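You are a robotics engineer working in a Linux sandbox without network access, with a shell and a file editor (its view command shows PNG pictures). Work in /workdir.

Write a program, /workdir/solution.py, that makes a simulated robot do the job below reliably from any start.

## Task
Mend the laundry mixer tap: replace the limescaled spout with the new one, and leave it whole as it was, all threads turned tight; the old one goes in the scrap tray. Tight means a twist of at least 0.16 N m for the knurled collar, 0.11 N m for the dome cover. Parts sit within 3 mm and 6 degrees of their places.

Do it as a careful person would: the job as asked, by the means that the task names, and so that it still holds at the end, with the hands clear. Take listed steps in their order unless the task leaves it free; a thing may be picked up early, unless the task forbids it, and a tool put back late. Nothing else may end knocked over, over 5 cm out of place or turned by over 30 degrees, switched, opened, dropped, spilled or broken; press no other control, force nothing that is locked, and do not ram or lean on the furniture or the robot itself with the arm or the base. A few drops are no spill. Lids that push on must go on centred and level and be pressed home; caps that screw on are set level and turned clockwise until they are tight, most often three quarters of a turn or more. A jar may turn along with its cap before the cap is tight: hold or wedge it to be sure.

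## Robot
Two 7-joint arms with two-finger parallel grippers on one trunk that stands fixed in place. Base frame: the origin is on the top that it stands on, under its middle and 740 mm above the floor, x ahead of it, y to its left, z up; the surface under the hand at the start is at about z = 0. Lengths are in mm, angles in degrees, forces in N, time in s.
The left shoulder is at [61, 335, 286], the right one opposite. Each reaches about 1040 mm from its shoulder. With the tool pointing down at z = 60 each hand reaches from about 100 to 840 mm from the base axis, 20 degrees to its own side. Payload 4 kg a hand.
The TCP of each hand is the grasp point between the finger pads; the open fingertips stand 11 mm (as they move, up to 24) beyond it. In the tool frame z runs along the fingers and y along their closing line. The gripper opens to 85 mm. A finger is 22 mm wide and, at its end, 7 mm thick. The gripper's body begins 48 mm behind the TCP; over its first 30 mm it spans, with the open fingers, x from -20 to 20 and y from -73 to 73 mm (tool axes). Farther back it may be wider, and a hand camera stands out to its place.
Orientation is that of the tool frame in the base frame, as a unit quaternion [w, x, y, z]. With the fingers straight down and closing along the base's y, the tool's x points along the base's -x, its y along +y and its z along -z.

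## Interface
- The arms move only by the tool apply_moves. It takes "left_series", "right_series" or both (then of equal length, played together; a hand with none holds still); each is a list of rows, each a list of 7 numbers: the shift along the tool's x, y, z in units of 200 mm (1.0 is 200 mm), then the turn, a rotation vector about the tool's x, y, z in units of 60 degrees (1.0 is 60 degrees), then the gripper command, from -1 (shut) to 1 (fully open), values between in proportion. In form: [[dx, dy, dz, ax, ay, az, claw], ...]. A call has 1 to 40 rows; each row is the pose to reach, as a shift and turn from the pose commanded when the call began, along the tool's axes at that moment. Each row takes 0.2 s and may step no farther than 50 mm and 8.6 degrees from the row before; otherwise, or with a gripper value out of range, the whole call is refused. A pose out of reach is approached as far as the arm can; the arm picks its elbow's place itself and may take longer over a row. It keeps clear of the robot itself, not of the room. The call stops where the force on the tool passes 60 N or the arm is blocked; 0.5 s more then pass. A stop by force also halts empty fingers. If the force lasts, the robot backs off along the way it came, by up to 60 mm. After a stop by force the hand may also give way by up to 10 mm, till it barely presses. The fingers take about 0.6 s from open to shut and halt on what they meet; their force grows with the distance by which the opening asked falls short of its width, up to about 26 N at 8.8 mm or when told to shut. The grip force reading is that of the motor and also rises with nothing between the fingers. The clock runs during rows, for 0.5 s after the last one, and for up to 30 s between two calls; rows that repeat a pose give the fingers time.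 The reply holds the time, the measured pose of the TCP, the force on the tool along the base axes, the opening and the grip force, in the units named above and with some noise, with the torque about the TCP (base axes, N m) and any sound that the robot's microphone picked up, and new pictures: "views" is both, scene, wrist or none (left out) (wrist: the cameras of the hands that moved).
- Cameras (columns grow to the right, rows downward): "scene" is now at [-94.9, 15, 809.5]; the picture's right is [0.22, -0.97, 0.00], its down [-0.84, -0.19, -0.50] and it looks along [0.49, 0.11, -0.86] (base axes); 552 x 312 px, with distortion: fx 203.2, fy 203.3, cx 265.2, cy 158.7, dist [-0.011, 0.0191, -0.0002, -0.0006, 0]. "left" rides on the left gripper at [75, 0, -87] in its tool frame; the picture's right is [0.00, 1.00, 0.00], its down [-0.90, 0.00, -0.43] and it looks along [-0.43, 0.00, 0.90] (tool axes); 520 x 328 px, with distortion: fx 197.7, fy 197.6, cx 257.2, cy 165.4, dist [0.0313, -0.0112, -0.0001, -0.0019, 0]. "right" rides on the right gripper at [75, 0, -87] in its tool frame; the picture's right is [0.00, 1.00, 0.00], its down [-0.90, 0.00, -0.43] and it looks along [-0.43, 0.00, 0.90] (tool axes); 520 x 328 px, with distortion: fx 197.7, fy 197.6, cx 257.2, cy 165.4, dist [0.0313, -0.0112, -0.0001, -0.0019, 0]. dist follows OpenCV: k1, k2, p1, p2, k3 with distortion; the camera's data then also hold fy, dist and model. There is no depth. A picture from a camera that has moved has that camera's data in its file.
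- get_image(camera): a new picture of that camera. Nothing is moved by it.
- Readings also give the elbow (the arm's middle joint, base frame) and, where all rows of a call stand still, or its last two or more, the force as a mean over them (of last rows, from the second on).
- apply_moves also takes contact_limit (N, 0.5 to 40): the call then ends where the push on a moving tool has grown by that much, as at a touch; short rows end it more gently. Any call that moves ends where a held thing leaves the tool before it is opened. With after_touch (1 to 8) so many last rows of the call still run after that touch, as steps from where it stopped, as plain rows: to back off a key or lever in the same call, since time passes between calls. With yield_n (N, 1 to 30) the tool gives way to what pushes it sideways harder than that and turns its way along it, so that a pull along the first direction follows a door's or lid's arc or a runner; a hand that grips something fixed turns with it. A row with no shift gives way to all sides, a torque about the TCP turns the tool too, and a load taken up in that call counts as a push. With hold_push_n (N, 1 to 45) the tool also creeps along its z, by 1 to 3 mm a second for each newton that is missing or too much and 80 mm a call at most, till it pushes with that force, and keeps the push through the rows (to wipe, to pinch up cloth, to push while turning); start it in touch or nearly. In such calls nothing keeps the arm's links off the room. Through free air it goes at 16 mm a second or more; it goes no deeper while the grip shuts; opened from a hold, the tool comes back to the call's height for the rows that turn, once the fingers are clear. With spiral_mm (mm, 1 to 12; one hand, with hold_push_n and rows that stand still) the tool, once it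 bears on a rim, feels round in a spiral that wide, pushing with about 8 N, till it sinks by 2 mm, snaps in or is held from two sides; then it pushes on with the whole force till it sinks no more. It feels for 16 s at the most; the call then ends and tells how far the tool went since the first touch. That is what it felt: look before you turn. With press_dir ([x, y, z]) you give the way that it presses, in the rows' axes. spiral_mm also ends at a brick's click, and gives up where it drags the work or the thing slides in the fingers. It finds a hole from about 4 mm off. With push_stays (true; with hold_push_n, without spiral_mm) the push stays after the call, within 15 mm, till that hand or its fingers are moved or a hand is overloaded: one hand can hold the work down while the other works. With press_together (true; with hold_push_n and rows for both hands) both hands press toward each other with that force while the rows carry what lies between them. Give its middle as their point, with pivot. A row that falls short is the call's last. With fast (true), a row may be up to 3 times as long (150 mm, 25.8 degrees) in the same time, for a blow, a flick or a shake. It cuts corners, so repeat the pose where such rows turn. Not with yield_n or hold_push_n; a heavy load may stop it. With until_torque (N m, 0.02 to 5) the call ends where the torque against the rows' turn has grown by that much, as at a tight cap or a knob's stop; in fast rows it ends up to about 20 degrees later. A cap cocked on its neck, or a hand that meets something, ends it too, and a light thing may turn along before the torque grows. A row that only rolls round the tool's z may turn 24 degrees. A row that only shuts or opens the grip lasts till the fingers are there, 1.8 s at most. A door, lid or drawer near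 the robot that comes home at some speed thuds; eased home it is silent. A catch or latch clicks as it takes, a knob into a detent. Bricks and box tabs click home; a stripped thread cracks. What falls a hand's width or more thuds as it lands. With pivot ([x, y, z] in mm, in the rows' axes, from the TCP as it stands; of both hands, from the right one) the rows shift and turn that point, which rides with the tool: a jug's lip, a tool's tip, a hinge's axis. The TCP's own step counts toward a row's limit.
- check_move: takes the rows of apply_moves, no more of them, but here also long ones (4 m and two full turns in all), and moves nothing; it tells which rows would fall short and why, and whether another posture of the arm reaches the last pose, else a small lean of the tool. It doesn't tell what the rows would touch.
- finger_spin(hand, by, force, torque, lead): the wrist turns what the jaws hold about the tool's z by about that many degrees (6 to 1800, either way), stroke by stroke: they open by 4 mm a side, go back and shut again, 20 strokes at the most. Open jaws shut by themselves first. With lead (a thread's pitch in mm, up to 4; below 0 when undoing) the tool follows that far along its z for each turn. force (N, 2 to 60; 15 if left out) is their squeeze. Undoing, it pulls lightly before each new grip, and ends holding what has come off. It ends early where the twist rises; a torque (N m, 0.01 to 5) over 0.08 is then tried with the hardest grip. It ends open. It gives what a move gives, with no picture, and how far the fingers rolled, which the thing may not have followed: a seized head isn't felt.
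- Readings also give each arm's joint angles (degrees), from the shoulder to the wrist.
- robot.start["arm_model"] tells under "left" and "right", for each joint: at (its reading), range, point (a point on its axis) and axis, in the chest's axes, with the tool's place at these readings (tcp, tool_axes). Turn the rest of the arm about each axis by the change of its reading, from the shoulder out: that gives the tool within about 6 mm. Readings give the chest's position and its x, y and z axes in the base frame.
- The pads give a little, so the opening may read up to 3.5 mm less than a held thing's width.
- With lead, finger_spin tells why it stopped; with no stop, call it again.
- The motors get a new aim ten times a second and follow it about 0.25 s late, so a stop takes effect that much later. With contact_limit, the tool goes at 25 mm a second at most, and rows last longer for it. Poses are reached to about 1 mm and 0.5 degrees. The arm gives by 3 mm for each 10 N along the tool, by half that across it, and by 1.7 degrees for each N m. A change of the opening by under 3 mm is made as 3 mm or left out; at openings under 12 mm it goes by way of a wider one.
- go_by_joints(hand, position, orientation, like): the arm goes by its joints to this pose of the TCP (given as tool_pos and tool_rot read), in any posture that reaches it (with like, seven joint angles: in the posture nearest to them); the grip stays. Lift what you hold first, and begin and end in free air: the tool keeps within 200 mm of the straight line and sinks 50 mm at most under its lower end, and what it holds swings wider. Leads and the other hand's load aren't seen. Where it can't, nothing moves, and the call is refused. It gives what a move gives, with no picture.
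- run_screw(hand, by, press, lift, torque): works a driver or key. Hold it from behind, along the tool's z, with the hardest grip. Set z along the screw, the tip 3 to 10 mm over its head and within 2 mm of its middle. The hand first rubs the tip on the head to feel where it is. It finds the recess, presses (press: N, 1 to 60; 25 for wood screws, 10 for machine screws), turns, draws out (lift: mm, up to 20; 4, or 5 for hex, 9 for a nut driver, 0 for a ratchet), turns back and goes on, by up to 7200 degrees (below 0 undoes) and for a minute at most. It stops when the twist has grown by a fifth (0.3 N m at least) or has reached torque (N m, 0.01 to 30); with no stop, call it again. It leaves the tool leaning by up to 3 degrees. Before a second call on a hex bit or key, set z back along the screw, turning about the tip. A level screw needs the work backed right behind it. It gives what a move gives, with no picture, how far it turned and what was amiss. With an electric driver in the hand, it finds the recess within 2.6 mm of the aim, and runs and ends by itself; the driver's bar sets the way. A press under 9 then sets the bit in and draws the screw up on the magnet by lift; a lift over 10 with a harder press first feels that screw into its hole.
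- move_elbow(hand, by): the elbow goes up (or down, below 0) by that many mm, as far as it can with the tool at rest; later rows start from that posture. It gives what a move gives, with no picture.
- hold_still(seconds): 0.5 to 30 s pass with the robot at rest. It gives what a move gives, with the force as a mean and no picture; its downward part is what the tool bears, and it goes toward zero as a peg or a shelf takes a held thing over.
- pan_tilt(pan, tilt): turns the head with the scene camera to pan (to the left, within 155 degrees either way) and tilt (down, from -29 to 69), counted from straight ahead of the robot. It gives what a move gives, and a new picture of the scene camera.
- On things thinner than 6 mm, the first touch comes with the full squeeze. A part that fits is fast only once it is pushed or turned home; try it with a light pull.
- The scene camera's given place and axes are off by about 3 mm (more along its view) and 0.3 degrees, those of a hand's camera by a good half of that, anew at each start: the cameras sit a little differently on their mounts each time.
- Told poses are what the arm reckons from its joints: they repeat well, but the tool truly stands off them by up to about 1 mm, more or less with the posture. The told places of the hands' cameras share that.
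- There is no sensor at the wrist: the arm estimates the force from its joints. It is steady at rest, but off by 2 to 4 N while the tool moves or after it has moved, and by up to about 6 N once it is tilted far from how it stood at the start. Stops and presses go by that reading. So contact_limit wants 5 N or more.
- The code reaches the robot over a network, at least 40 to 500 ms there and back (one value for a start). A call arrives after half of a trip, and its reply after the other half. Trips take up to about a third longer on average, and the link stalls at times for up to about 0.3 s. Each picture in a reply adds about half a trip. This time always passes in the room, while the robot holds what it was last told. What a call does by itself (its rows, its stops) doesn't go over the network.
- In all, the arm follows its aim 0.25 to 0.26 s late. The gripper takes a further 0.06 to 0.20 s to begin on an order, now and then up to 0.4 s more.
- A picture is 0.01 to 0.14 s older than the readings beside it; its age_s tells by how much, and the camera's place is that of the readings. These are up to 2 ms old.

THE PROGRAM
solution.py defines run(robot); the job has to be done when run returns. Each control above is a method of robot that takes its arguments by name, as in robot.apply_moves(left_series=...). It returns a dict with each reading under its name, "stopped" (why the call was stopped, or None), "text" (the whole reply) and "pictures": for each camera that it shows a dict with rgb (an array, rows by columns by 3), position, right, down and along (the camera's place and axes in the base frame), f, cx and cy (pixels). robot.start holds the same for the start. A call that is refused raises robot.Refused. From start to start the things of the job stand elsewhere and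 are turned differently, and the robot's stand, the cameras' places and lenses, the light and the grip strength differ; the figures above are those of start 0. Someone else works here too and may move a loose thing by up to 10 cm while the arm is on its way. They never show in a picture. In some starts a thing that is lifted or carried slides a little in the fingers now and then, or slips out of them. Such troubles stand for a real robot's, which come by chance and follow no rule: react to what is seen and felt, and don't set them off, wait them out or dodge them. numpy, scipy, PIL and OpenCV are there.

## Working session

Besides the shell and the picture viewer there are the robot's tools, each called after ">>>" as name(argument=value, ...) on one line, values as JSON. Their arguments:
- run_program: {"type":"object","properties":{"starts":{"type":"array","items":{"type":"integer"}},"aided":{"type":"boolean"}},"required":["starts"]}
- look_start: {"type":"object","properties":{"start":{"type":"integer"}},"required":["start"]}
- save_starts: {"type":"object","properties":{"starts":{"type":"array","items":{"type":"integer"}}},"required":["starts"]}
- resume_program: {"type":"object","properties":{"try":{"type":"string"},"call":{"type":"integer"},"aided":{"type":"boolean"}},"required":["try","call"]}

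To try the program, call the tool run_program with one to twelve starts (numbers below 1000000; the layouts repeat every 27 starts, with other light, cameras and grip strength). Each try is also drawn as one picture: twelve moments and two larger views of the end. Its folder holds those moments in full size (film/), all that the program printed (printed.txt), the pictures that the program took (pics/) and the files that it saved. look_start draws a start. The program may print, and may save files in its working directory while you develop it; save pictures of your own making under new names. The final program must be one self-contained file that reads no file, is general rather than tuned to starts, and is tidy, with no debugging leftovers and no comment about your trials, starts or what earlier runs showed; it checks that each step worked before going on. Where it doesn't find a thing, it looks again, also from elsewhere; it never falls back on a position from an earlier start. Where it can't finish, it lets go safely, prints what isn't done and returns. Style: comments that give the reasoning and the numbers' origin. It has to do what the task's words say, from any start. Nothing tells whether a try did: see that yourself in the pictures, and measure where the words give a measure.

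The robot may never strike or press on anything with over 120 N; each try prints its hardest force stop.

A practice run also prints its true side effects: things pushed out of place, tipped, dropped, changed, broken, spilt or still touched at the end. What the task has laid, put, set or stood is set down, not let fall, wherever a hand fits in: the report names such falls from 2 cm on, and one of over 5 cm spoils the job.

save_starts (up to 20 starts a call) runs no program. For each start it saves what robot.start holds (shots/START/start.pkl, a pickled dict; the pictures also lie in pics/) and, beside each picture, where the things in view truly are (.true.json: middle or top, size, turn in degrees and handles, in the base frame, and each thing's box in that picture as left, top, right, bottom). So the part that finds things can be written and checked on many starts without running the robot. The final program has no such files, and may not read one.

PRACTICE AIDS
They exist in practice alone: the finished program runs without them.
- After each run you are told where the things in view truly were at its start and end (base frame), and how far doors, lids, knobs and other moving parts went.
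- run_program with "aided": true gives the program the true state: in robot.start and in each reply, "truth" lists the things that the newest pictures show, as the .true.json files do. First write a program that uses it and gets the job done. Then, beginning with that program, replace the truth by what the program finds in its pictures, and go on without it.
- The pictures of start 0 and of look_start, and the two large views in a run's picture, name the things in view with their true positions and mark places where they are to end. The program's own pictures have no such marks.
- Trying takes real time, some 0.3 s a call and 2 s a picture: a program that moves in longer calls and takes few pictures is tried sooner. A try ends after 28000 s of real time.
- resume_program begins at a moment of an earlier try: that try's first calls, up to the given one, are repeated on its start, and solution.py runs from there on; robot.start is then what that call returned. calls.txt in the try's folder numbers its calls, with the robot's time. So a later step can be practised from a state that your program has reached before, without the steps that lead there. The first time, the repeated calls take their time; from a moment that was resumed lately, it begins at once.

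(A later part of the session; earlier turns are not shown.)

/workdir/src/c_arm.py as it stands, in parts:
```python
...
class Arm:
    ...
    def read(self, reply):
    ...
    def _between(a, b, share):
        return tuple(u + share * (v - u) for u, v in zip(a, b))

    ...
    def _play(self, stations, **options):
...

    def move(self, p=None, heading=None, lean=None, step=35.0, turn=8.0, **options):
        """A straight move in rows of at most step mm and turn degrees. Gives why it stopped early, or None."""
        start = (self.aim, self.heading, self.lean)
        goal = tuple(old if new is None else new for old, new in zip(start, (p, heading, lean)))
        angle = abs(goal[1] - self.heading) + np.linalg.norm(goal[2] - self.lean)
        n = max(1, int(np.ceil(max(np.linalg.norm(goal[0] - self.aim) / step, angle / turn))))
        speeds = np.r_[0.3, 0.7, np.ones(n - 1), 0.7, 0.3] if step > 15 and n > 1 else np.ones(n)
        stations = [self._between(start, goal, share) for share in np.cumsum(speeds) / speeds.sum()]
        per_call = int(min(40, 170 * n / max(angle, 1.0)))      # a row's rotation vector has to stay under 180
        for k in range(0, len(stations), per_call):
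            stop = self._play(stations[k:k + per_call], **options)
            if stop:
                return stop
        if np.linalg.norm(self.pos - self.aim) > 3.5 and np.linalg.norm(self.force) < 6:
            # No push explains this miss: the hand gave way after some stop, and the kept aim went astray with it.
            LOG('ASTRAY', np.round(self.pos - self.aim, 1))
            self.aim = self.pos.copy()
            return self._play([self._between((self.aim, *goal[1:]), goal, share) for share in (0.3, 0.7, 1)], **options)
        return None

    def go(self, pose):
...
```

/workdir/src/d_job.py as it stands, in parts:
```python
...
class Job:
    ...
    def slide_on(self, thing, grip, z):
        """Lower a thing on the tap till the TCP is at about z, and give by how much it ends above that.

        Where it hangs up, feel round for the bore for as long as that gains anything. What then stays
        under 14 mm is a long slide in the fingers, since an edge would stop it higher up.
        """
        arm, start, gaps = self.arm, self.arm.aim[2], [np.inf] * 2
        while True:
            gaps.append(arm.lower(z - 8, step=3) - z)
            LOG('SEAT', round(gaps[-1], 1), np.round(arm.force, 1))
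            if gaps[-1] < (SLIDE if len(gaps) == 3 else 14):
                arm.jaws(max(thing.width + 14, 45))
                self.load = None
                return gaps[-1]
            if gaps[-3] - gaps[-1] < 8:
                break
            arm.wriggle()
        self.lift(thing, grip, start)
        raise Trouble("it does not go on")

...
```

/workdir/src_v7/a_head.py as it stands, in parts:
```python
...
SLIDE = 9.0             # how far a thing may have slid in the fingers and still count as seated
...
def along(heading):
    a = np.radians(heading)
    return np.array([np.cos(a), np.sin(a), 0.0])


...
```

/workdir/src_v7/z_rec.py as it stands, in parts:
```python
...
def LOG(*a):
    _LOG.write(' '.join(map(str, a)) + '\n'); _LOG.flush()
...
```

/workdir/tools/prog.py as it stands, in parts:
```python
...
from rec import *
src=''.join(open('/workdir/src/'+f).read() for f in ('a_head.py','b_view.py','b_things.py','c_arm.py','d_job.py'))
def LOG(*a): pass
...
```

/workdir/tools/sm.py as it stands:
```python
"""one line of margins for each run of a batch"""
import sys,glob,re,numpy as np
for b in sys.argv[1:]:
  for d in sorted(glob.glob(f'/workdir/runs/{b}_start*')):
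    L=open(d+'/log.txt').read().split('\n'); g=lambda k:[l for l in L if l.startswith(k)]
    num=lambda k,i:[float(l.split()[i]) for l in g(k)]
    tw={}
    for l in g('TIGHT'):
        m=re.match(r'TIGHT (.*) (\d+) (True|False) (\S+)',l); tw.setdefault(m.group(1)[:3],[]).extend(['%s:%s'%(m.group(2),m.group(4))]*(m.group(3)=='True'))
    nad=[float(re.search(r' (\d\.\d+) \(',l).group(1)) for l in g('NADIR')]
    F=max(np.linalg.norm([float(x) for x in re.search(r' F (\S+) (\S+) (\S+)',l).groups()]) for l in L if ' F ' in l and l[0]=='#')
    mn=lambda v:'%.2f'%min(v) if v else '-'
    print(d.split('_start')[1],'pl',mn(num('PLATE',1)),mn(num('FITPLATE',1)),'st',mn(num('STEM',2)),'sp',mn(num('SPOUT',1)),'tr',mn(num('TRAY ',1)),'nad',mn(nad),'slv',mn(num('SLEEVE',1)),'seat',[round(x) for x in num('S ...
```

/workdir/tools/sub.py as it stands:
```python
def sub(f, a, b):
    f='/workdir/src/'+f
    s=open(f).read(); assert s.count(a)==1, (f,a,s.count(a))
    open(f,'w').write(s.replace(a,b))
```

```bash
cd /workdir; sed -n '460,480p' runs/031_start113/log.txt | sed -E 's/ J [-0-9 ]*/ /; s/ \((left|right) hand\): the force on the tool changed by as much as was asked.*/ force/' | cut -c1-170; sed -n '463,470p' runs/031_start111/log.txt | grep -v '^#'; sed -n '636,648p' runs/029_start107/log.txt | grep -v '^#'; grep -B3 -A1 "PRINT collar" runs/039_start168/log.txt | sed -E 's/ J [-0-9 ]*/ /' | cut -c1-200
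```

```text
#408 t818 l move<line_up<refit<insist p 269.9 -99.9 228.2 h -0.2 tl 0.3 -0.1 F -0.5 0.1 1.2 Mz -0.24 w 44.5 g 43 
#409 t819 l move<line_up<refit<insist p 270.0 -99.3 224.3 h 0.3 tl 0.3 0.1 F -0.8 -0.3 0.5 Mz -0.29 w 44.5 g 43 
#410 pic left DEV<refit<insist
TRUE tap handle [1.000e-01 1.100e+00 1.982e+02] turn 6.0 tilt 4
#411 t821 l move<lower<slide_on<refit p 268.8 -99.9 210.9 h 0.2 tl 0.3 0.1 F -1.6 -0.6 3.5 Mz -0.14 w 44.5 g 43 stopped in row 7 force
#412 t823 l move<lower<slide_on<refit p 268.8 -99.9 211.0 h 0.2 tl 0.3 0.1 F -1.7 -0.4 3.6 Mz -0.15 w 44.5 g 43 stopped in row 3 force
SEAT 13.7 [-1.7 -0.4  3.6]
#413 t833 l wriggle<slide_on<refit<insist p 266.4 -98.9 210.0 h -1.9 tl 1.2 -2.2 F 1.1 -1.7 2.4 Mz -0.19 w 44.5 g 43 the left tool went since the first touch: [-2.6, 1.0,
#414 t834 l move<lower<slide_on<refit p 266.4 -98.9 210.0 h -1.9 tl 1.2 -2.2 F 1.7 -1.4 2.1 Mz -0.19 w 44.5 g 43 stopped in row 3 force
SEAT 12.7 [ 1.7 -1.4  2.1]
#415 t842 l wriggle<slide_on<refit<insist p 264.7 -98.0 209.6 h -2.5 tl 2.2 -3.4 F -1.4 -0.1 1.0 Mz -0.20 w 44.5 g 42 the left tool went since the first touch: [-1.6, 0.6
#416 t844 l move<lower<slide_on<refit p 264.7 -98.0 209.6 h -2.5 tl 2.2 -3.4 F -1.0 -0.3 1.2 Mz -0.11 w 44.5 g 43 stopped in row 3 force
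SEAT 12.3 [-1.  -0.3  1.2]
#417 t851 l wriggle<slide_on<refit<insist p 263.4 -98.0 209.1 h -3.3 tl 3.2 -4.2 F -2.1 -0.4 0.4 Mz -0.28 w 44.5 g 43 the left tool went since the first touch: [-1.2, 0.4
#418 t852 l move<lower<slide_on<refit p 263.4 -98.0 209.1 h -3.3 tl 3.2 -4.2 F -1.2 -0.5 1.1 Mz -0.37 w 44.5 g 42 stopped in row 3 force
SEAT 11.8 [-1.2 -0.5  1.1]
#419 t861 l wriggle<slide_on<refit<insist p 262.6 -97.2 208.6 h -4.2 tl 3.9 -5.1 F 0.3 0.8 0.6 Mz -0.41 w 44.5 g 42 the left tool went since the first touch: [-0.8, 0.5, 
#420 t862 l move<lift<slide_on<refit p 262.9 -97.0 224.3 h -4.1 tl 3.9 -5.2 F 1.1 2.1 -2.3 Mz 0.01 w 44.5 g 42 
PRINT handle: it does not go on
TROUBLE handle Trouble('it does not go on')
#421 t865 l move<rise<travel<lay_down p 262.8 -97.1 318.1 h -4.1 tl 3.9 -5.2 F 0.8 0.3 -0.2 Mz 0.02 w 44.5 g 42 
TRUE tap handle [  1.2   0.2 198. ] turn -4.0 tilt 8
SEAT 13.0 [-1.9 -2.   1.1]
TRUE tap handle [  3.3  -0.2 197.9] turn 7.0 tilt 5
SEAT 17.8 [ 0.6  0.  -0.6]
SEAT 11.9 [ 1.   1.7 -1. ]
SEAT 8.6 [ 2.6  2.2 -0.4]
#137 t270 r move<unscrew<take_off<remove p 420.0 -50.1 166.1 h 98.8 tl -0.0 0.3 F 2.9 1.3 -0.1 Mz -0.02 w 46.0 g 34 
#138 t271 r move<unscrew<take_off<remove p 419.8 -50.2 168.4 h 98.6 tl -0.0 0.2 F 1.9 1.4 -1.2 Mz 0.00 w 46.0 g 34 
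#139 t272 r move<lift<take_off<remove p 419.8 -49.7 183.9 h 98.6 tl 0.2 -0.1 F 2.1 2.5 0.0 Mz -0.09 w 31.6 g 19 stopped in row 4 (right hand): the held thing left the tool; the commanded pose is now t
PRINT collar: it slipped out of the fingers
TROUBLE collar Lost('it slipped out of the fingers')
--
#328 t637 r jaws<grasp<take<pick_up p 430.2 -389.6 23.4 h 60.3 tl 0.2 -0.1 F 2.4 1.1 0.4 Mz 0.25 w 46.0 g 33 
#329 t639 r move<lift<pick_up<refit p 429.8 -389.5 43.5 h 60.3 tl 0.2 -0.1 F 2.1 0.6 -0.9 Mz -0.04 w 46.0 g 34 
#330 t641 r move<rise<travel<refit p 429.8 -389.5 130.9 h 60.3 tl 0.2 -0.0 F 1.8 0.8 0.1 Mz 0.11 w 0.0 g 26 stopped in row 5 (right hand): the held thing left the tool; the commanded pose is now the m
PRINT collar: it slipped out of the fingers
TROUBLE collar Lost('it slipped out of the fingers')
```

```bash
cd /workdir; cat > /tmp/e.py <<'E'
exec(open('/tmp/sub.py').read())
sub('c_arm.py','''        if np.linalg.norm(self.pos - self.aim) > 3.5 and np.linalg.norm(self.force) < 6:
            # No push explains this miss: the hand gave way after some stop, and the kept aim went astray with it.
            LOG('ASTRAY', np.round(self.pos - self.aim, 1))
            self.aim = self.pos.copy()
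            return self._play([self._between((self.aim, *goal[1:]), goal, share) for share in (0.3, 0.7, 1)], **options)
        return None
''','''        if self.astray():       # perhaps it only lags
            self._play([goal])
        if not self.astray():
            return None
        LOG('ASTRAY', np.round(self.pos - self.aim, 1))
        self.aim = self.pos.copy()
        return self._play([self._between((self.aim, *goal[1:]), goal, share) for share in (0.3, 0.7, 1)], **options)
''')
sub('c_arm.py','''    def move(self, p=None''','''    def astray(self):
        """Off its aim with no push to explain it: a hand that gives way after a stop takes the kept aim along."""
        return np.linalg.norm(self.pos - self.aim) > 3.5 and np.linalg.norm(self.force) < 6

    def move(self, p=None''')
sub('d_job.py','''        Where it hangs up, feel round for the bore for as long as that gains anything. What then stays
        under 14 mm is a long slide in the fingers, since an edge would stop it higher up.
''','''        Where it hangs up, feel round for the bore for as long as that gains anything. A round part that
        then stays under 14 mm has slid far in the fingers; it is round the tap and cannot fall off.
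''')
sub('d_job.py','''(SLIDE if len(gaps) == 3 else 14)''','''(SLIDE if len(gaps) == 3 or thing.length else 14)''')
E
python /tmp/e.py; ./mk; grep -A3 "^TRUE.*tilt" runs/032_start23/log.txt | grep -B3 "SEAT 1[37]" | grep -v "^#" | cut -c1-100
```

```text
(no output)
```

>>> run_program(starts=[170,171,172,173,174,175,176,177,178,179,180,181], aided=true)

```text
start 170: the program ran to its end; ended at 792 s after 456 calls; force stops 0; side effects: none; picture: runs/040_start170/film.png
truly, at the start (base frame, mm): new spout middle [257.0, -271.0, 59.0], turned -69.0 degrees; glide ring middle [419.0, -50.0, 134.0], turned -90.0 degrees; knurled collar middle [420.0, -50.0, 145.0], turned -90.0 degrees; dome cover middle [420.0, -50.0, 160.0], turned -90.0 degrees; tap handle middle [382.0, -50.0, 190.0], turned -90.0 degrees; limescaled spout middle [341.0, -50.0, 117.0], turned -90.0 degrees; mixer scrap top [514.0, 207.0, 4.0], turned -91.0 degrees
truly, at the end (base frame, mm): new spout middle [342.0, -50.0, 118.0], turned -90.0 degrees; glide ring middle [421.0, -50.0, 135.0], turned -92.0 degrees; knurled collar middle [420.0, -50.0, 145.0], turned 83.0 degrees; dome cover middle [420.0, -50.0, 160.0], turned -37.0 degrees; tap handle middle [382.0, -51.0, 190.0], turned -89.0 degrees; limescaled spout middle [517.0, 209.0, 31.0], turned -93.0 degrees; mixer scrap top [514.0, 207.0, 4.0], turned -91.0 degrees; spout stand middle [267.0, -268.0, 24.0], turned -69.0 degrees
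The tap is mended.

start 171: the program ran to its end; ended at 981 s after 530 calls; force stops 0; side effects: none; picture: runs/040_start171/film.png
truly, at the start (base frame, mm): new spout middle [456.0, -264.0, 59.0], turned -88.0 degrees; glide ring middle [419.0, -50.0, 134.0], turned -90.0 degrees; knurled collar middle [420.0, -50.0, 145.0], turned -90.0 degrees; dome cover middle [420.0, -50.0, 160.0], turned -90.0 degrees; tap handle middle [382.0, -50.0, 190.0], turned -90.0 degrees; limescaled spout middle [341.0, -50.0, 117.0], turned -90.0 degrees; mixer scrap top [287.0, 184.0, 4.0], turned -93.0 degrees; spout stand middle [467.0, -264.0, 24.0], turned -88.0 degrees; scrap tray middle [287.0, 184.0, 14.0], turned -93.0 degrees; leaflet middle [700.0, -345.0, 133.0], turned -91.0 degrees
truly, at the end (base frame, mm): new spout middle [342.0, -50.0, 118.0], turned -90.0 degrees; glide ring middle [421.0, -50.0, 135.0], turned -91.0 degrees; knurled collar middle [420.0, -50.0, 145.0], turned 74.0 degrees; dome cover middle [420.0, -50.0, 160.0], turned 13.0 degrees; tap handle middle [382.0, -50.0, 190.0], turned -91.0 degrees; limescaled spout middle [293.0, 187.0, 31.0], turned -93.0 degrees; mixer scrap top [287.0, 184.0, 4.0], turned -93.0 degrees
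old spout: it slipped out of the fingers
The tap is mended.

start 172: the program ran to its end; ended at 987 s after 473 calls; force stops 0; side effects: none; picture: runs/040_start172/film.png
truly, at the start (base frame, mm): new spout middle [559.0, 226.0, 59.0], turned 8.0 degrees; glide ring middle [305.0, 120.0, 134.0], turned 45.0 degrees; knurled collar middle [304.0, 120.0, 145.0], turned 45.0 degrees; dome cover middle [304.0, 120.0, 160.0], turned 45.0 degrees; tap handle middle [331.0, 93.0, 190.0], turned 45.0 degrees; limescaled spout middle [360.0, 65.0, 117.0], turned 45.0 degrees; mixer scrap top [211.0, -211.0, 4.0], turned 25.0 degrees; scrap tray middle [211.0, -211.0, 14.0], turned 25.0 degrees
truly, at the end (base frame, mm): new spout middle [359.0, 65.0, 118.0], turned 44.0 degrees; glide ring middle [304.0, 120.0, 135.0], turned -89.0 degrees; knurled collar middle [304.0, 120.0, 145.0], turned 1.0 degrees; dome cover middle [304.0, 120.0, 160.0], turned 107.0 degrees; tap handle middle [331.0, 93.0, 190.0], turned 45.0 degrees; limescaled spout middle [210.0, -214.0, 31.0], turned -153.0 degrees; mixer scrap top [211.0, -211.0, 4.0], turned 25.0 degrees; leaflet middle [431.0, 526.0, 133.0], turned 45.0 degrees
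collar: it no longer lies where it was
The tap is mended.

start 173: the program ran to its end; ended at 1007 s after 551 calls; force stops 0; side effects: none; picture: runs/040_start173/film.png
truly, at the start (base frame, mm): new spout middle [436.0, -227.0, 59.0], turned -101.0 degrees; glide ring middle [419.0, -50.0, 134.0], turned -90.0 degrees; knurled collar middle [420.0, -50.0, 145.0], turned -90.0 degrees; dome cover middle [420.0, -50.0, 160.0], turned -90.0 degrees; tap handle middle [382.0, -50.0, 190.0], turned -90.0 degrees; limescaled spout middle [341.0, -50.0, 117.0], turned -90.0 degrees; mixer scrap top [366.0, 188.0, 4.0], turned -62.0 degrees; scrap tray middle [366.0, 188.0, 14.0], turned -62.0 degrees
truly, at the end (base frame, mm): new spout middle [342.0, -50.0, 118.0], turned -90.0 degrees; glide ring middle [420.0, -50.0, 135.0], turned -121.0 degrees; knurled collar middle [420.0, -50.0, 145.0], turned 28.0 degrees; dome cover middle [420.0, -50.0, 160.0], turned 11.0 degrees; tap handle middle [382.0, -49.0, 190.0], turned -92.0 degrees; limescaled spout middle [367.0, 186.0, 31.0], turned -63.0 degrees; mixer scrap top [366.0, 188.0, 4.0], turned -62.0 degrees
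dome cover: it slipped out of the fingers
The tap is mended.

start 174: the program ran to its end; ended at 822 s after 436 calls; force stops 0; side effects: none; picture: runs/040_start174/film.png
truly, at the start (base frame, mm): new spout middle [298.0, -245.0, 59.0], turned -120.0 degrees; glide ring middle [369.0, -50.0, 134.0], turned -90.0 degrees; knurled collar middle [370.0, -50.0, 145.0], turned -90.0 degrees; dome cover middle [370.0, -50.0, 160.0], turned -90.0 degrees; tap handle middle [332.0, -50.0, 190.0], turned -90.0 degrees; limescaled spout middle [291.0, -50.0, 117.0], turned -90.0 degrees; mixer scrap top [459.0, 174.0, 4.0], turned -122.0 degrees
truly, at the end (base frame, mm): new spout middle [292.0, -50.0, 118.0], turned -91.0 degrees; glide ring middle [371.0, -50.0, 135.0], turned 177.0 degrees; knurled collar middle [370.0, -50.0, 145.0], turned -47.0 degrees; dome cover middle [370.0, -50.0, 160.0], turned -33.0 degrees; tap handle middle [332.0, -49.0, 190.0], turned -91.0 degrees; limescaled spout middle [460.0, 174.0, 31.0], turned -123.0 degrees; mixer scrap top [459.0, 174.0, 4.0], turned -122.0 degrees
The tap is mended.

start 175: the program ran to its end; ended at 859 s after 450 calls; force stops 0; side effects: none; picture: runs/040_start175/film.png
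truly, at the start (base frame, mm): new spout middle [273.0, -266.0, 59.0], turned -61.0 degrees; glide ring middle [369.0, 0.0, 134.0], turned -90.0 degrees; knurled collar middle [370.0, 0.0, 145.0], turned -90.0 degrees; dome cover middle [370.0, 0.0, 160.0], turned -90.0 degrees; tap handle middle [332.0, 0.0, 190.0], turned -90.0 degrees; limescaled spout middle [291.0, 0.0, 117.0], turned -90.0 degrees; mixer scrap top [318.0, 281.0, 4.0], turned -97.0 degrees; scrap tray middle [318.0, 281.0, 14.0], turned -97.0 degrees
truly, at the end (base frame, mm): new spout middle [292.0, 0.0, 118.0], turned -90.0 degrees; glide ring middle [371.0, 0.0, 135.0], turned 179.0 degrees; knurled collar middle [370.0, 0.0, 145.0], turned 13.0 degrees; dome cover middle [370.0, 0.0, 160.0], turned 43.0 degrees; tap handle middle [332.0, 0.0, 190.0], turned -90.0 degrees; limescaled spout middle [314.0, 274.0, 31.0], turned -96.0 degrees; mixer scrap top [318.0, 281.0, 4.0], turned -97.0 degrees; scrap tray middle [318.0, 281.0, 14.0], turned -97.0 degrees; spout stand middle [282.0, -261.0, 24.0], turned -61.0 degrees
The tap is mended.

start 176: the program ran to its end; ended at 848 s after 449 calls; force stops 0; side effects: none; picture: runs/040_start176/film.png
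truly, at the start (base frame, mm): new spout middle [320.0, -278.0, 59.0], turned -59.0 degrees; glide ring middle [369.0, 0.0, 134.0], turned -90.0 degrees; knurled collar middle [370.0, 0.0, 145.0], turned -90.0 degrees; dome cover middle [370.0, 0.0, 160.0], turned -90.0 degrees; tap handle middle [332.0, 0.0, 190.0], turned -90.0 degrees; limescaled spout middle [291.0, 0.0, 117.0], turned -90.0 degrees; mixer scrap top [295.0, 319.0, 4.0], turned -72.0 degrees; spout stand middle [329.0, -273.0, 24.0], turned -59.0 degrees; leaflet middle [641.0, -210.0, 133.0], turned -81.0 degrees
truly, at the end (base frame, mm): new spout middle [292.0, 1.0, 118.0], turned -91.0 degrees; glide ring middle [371.0, 0.0, 135.0], turned -92.0 degrees; knurled collar middle [370.0, 0.0, 145.0], turned 13.0 degrees; dome cover middle [370.0, 0.0, 160.0], turned 110.0 degrees; tap handle middle [332.0, 0.0, 190.0], turned -90.0 degrees; limescaled spout middle [293.0, 317.0, 31.0], turned 108.0 degrees; mixer scrap top [295.0, 319.0, 4.0], turned -72.0 degrees; scrap tray middle [295.0, 319.0, 14.0], turned -72.0 degrees; spout stand middle [329.0, -273.0, 24.0], turned -59.0 degrees
The tap is mended.

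start 177: the program ran to its end; ended at 817 s after 468 calls; force stops 0; side effects: none; picture: runs/040_start177/film.png
truly, at the start (base frame, mm): new spout middle [222.0, -115.0, 59.0], turned -89.0 degrees; glide ring middle [269.0, 50.0, 134.0], turned -90.0 degrees; knurled collar middle [270.0, 50.0, 145.0], turned -90.0 degrees; dome cover middle [270.0, 50.0, 160.0], turned -90.0 degrees; tap handle middle [232.0, 50.0, 190.0], turned -90.0 degrees; limescaled spout middle [191.0, 50.0, 117.0], turned -90.0 degrees; mixer scrap top [306.0, 315.0, 4.0], turned -117.0 degrees; leaflet middle [485.0, -173.0, 133.0], turned -87.0 degrees; spout stand middle [233.0, -114.0, 24.0], turned -89.0 degrees
truly, at the end (base frame, mm): new spout middle [192.0, 49.0, 118.0], turned -90.0 degrees; glide ring middle [271.0, 50.0, 135.0], turned 179.0 degrees; knurled collar middle [270.0, 50.0, 145.0], turned 96.0 degrees; dome cover middle [270.0, 50.0, 160.0], turned -149.0 degrees; tap handle middle [232.0, 50.0, 190.0], turned -91.0 degrees; limescaled spout middle [310.0, 311.0, 31.0], turned 63.0 degrees; mixer scrap top [307.0, 315.0, 4.0], turned -117.0 degrees; scrap tray middle [307.0, 315.0, 14.0], turned -117.0 degrees
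collar: the fingers did not find it
The tap is mended.

start 178: the program ran to its end; ended at 783 s after 463 calls; force stops 0; side effects: none; picture: runs/040_start178/film.png
truly, at the start (base frame, mm): new spout middle [298.0, -248.0, 59.0], turned -110.0 degrees; glide ring middle [419.0, -50.0, 134.0], turned -90.0 degrees; knurled collar middle [420.0, -50.0, 145.0], turned -90.0 degrees; dome cover middle [420.0, -50.0, 160.0], turned -90.0 degrees; tap handle middle [382.0, -50.0, 190.0], turned -90.0 degrees; limescaled spout middle [341.0, -50.0, 117.0], turned -90.0 degrees; mixer scrap top [328.0, 240.0, 4.0], turned -96.0 degrees; spout stand middle [308.0, -252.0, 24.0], turned -110.0 degrees; scrap tray middle [328.0, 240.0, 14.0], turned -96.0 degrees
truly, at the end (base frame, mm): new spout middle [342.0, -50.0, 118.0], turned -90.0 degrees; glide ring middle [421.0, -50.0, 135.0], turned -135.0 degrees; knurled collar middle [420.0, -50.0, 145.0], turned -165.0 degrees; dome cover middle [420.0, -50.0, 160.0], turned -44.0 degrees; tap handle middle [382.0, -50.0, 190.0], turned -90.0 degrees; limescaled spout middle [327.0, 242.0, 31.0], turned -96.0 degrees; mixer scrap top [328.0, 240.0, 4.0], turned -96.0 degrees; spout stand middle [308.0, -252.0, 24.0], turned -110.0 degrees
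The tap is mended.

start 179: the program ran to its end; ended at 822 s after 448 calls; force stops 0; side effects: none; picture: runs/040_start179/film.png
truly, at the start (base frame, mm): new spout middle [227.0, -397.0, 59.0], turned -80.0 degrees; glide ring middle [369.0, -150.0, 134.0], turned -90.0 degrees; knurled collar middle [370.0, -150.0, 145.0], turned -90.0 degrees; dome cover middle [370.0, -150.0, 160.0], turned -90.0 degrees; tap handle middle [332.0, -150.0, 190.0], turned -90.0 degrees; limescaled spout middle [291.0, -150.0, 117.0], turned -90.0 degrees; mixer scrap top [216.0, 121.0, 4.0], turned -103.0 degrees; leaflet middle [559.0, -489.0, 133.0], turned -84.0 degrees
truly, at the end (base frame, mm): new spout middle [292.0, -150.0, 117.0], turned -90.0 degrees; glide ring middle [370.0, -150.0, 135.0], turned -151.0 degrees; knurled collar middle [370.0, -150.0, 145.0], turned 46.0 degrees; dome cover middle [370.0, -150.0, 160.0], turned 35.0 degrees; tap handle middle [332.0, -150.0, 190.0], turned -90.0 degrees; limescaled spout middle [215.0, 119.0, 31.0], turned -105.0 degrees; mixer scrap top [216.0, 121.0, 4.0], turned -103.0 degrees; spout stand middle [237.0, -395.0, 24.0], turned -80.0 degrees; leaflet middle [559.0, -489.0, 133.0], turned -84.0 degrees
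The tap is mended.

start 180: the program ran to its end; ended at 745 s after 423 calls; force stops 0; side effects: none; picture: runs/040_start180/film.png
truly, at the start (base frame, mm): new spout middle [223.0, -171.0, 59.0], turned -86.0 degrees; glide ring middle [319.0, 50.0, 134.0], turned -90.0 degrees; knurled collar middle [320.0, 50.0, 145.0], turned -90.0 degrees; dome cover middle [320.0, 50.0, 160.0], turned -90.0 degrees; tap handle middle [282.0, 50.0, 190.0], turned -90.0 degrees; limescaled spout middle [241.0, 50.0, 117.0], turned -90.0 degrees; mixer scrap top [308.0, 365.0, 4.0], turned -114.0 degrees; leaflet middle [520.0, -219.0, 133.0], turned -107.0 degrees; scrap tray middle [308.0, 365.0, 14.0], turned -114.0 degrees
truly, at the end (base frame, mm): new spout middle [242.0, 50.0, 118.0], turned -90.0 degrees; glide ring middle [321.0, 49.0, 135.0], turned -61.0 degrees; knurled collar middle [320.0, 50.0, 145.0], turned 44.0 degrees; dome cover middle [320.0, 50.0, 160.0], turned 12.0 degrees; tap handle middle [282.0, 50.0, 190.0], turned -90.0 degrees; limescaled spout middle [307.0, 361.0, 31.0], turned 66.0 degrees; mixer scrap top [308.0, 365.0, 4.0], turned -114.0 degrees; scrap tray middle [308.0, 365.0, 14.0], turned -114.0 degrees
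The tap is mended.

start 181: the program ran to its end; ended at 813 s after 459 calls; force stops 0; side effects: none; picture: runs/040_start181/film.png
truly, at the start (base frame, mm): new spout middle [344.0, -291.0, 59.0], turned -89.0 degrees; glide ring middle [369.0, -100.0, 134.0], turned -90.0 degrees; knurled collar middle [370.0, -100.0, 145.0], turned -90.0 degrees; dome cover middle [370.0, -100.0, 160.0], turned -90.0 degrees; tap handle middle [332.0, -100.0, 190.0], turned -90.0 degrees; limescaled spout middle [291.0, -100.0, 117.0], turned -90.0 degrees; mixer scrap top [264.0, 123.0, 4.0], turned -77.0 degrees; scrap tray middle [264.0, 123.0, 14.0], turned -77.0 degrees
truly, at the end (base frame, mm): new spout middle [292.0, -100.0, 118.0], turned -90.0 degrees; glide ring middle [370.0, -100.0, 135.0], turned -122.0 degrees; knurled collar middle [370.0, -100.0, 145.0], turned 80.0 degrees; dome cover middle [370.0, -100.0, 160.0], turned 28.0 degrees; tap handle middle [332.0, -100.0, 190.0], turned -90.0 degrees; limescaled spout middle [262.0, 124.0, 31.0], turned -75.0 degrees; mixer scrap top [264.0, 123.0, 4.0], turned -77.0 degrees; spout stand middle [355.0, -290.0, 24.0], turned -89.0 degrees
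The tap is mended.
```

```bash
cd /workdir; python tools/sm.py 040
```

```text
170 pl 0.58 0.83 st 0.96 sp 0.73 tr 0.36 nad 0.74 slv 0.86 seat [1, 1, 0, 0, -1] tw 7:0.04 8:0.61 9:0.87 / 4:-0.01 5:0.32 6:0.75 turn [0.0] F23 | 
171 pl 0.62 0.82 st 0.97 sp 0.59 tr 0.68 nad 0.67 slv 0.82 seat [0, 1, -1, 0, 1] tw 8:0.34 9:0.54 / 5:0.42 6:0.53 turn [-1.5, 0.0] F23 | old spout: it slipped out of the fingers
172 pl 0.68 0.83 st 0.97 sp 0.39 tr 0.66 nad 0.12 slv 0.83 seat [0, 0, 0, 2, 1] tw 9:0.58 10:0.64 / 6:0.67 7:0.7 turn [-0.5] F22 ASTRAY [ 3.8  2.1 -1.8] ASTRAY [-3.6 -2.4  1.2] | collar: it no longer lies where it was
173 pl 0.65 0.84 st 0.97 sp 0.66 tr 0.67 nad 0.70 slv 0.85 seat [-1, 1, 0, 1, 2] tw 6:0.01 7:0.02 9:0.68 10:0.59 / 6:0.44 7:0.14 8:0.5 turn [-1.0, 0.0] F24 | dome cover: it slipped out of the fingers
174 pl 0.62 0.82 st 0.96 sp 0.60 tr 0.74 nad 0.71 slv 0.75 seat [0, 0, 0, 1, 1] tw 2:0.02 8:0.69 9:0.7 / 6:0.84 7:0.72 turn [-0.5] F25 | 
175 pl 0.64 0.85 st 0.98 sp 0.73 tr 0.74 nad 0.71 slv 0.80 seat [-1, 1, 1, 1, 0] tw 8:0.5 9:0.66 / 5:0.56 6:0.29 7:0.71 turn [-2.0, 0.0] F23 | 
176 pl 0.65 0.85 st 0.96 sp 0.62 tr 0.63 nad 0.73 slv 0.79 seat [-1, 1, 0, 0, 1] tw 4:0.01 8:0.19 9:0.54 10:0.41 / 6:0.61 7:0.45 turn [0.0] F23 | 
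177 pl 0.58 0.77 st 0.95 sp 0.72 tr 0.72 nad 0.69 slv 0.77 seat [-1, 0, 0, 0, 0] tw 3:0.01 9:0.38 10:0.95 / 5:0.63 6:0.57 turn [0.5] F18 | collar: the fingers did not find it
178 pl 0.63 0.81 st 0.95 sp 0.60 tr 0.72 nad 0.69 slv 0.77 seat [0, 2, 0, 1, 1] tw 1:0.01 2:0.01 6:0.01 8:0.32 9:0.75 / 5:0.67 6:0.91 turn [-1.0, 0.0] F24 ASTRAY [-3.6 -1.2 -0.6] | 
179 pl 0.62 0.80 st 0.95 sp 0.57 tr 0.70 nad 0.70 slv 0.70 seat [-1, 1, 0, 1, 1] tw 0:0.02 9:1.05 10:1.03 / 6:0.28 7:0.57 8:0.87 turn [-2.0, 0.0] F22 | 
180 pl 0.65 0.83 st 0.96 sp 0.64 tr 0.71 nad 0.75 slv 0.74 seat [-1, 1, 0, 1, 1] tw 8:0.71 9:0.69 / 6:0.72 7:0.57 turn [0.0] F23 | 
181 pl 0.60 0.82 st 0.96 sp 0.64 tr 0.65 nad 0.78 slv 0.79 seat [-1, 0, 0, 0, 1] tw 8:0.73 9:0.61 / 2:0.0 6:0.54 7:0.62 turn [-1.0, 0.0] F26 | 
```

```bash
cd /workdir && ls && wc -l src/*.py
```

```text
exp1.py
mk
pics
runs
shots
solution.py
src
src_v1
src_v2
src_v3
src_v4
src_v5
src_v6
src_v7
start0
tools
view
   161 src/a_head.py
   261 src/b_things.py
   212 src/b_view.py
   226 src/c_arm.py
   778 src/d_job.py
    19 src/x_check.py
    34 src/x_cycle.py
    31 src/x_dev.py
    29 src/x_drop.py
    43 src/x_drops.py
   142 src/x_stubjob.py
    21 src/x_torque.py
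    60 src/x_truth.py
    35 src/z_rec.py
  2052 total
```

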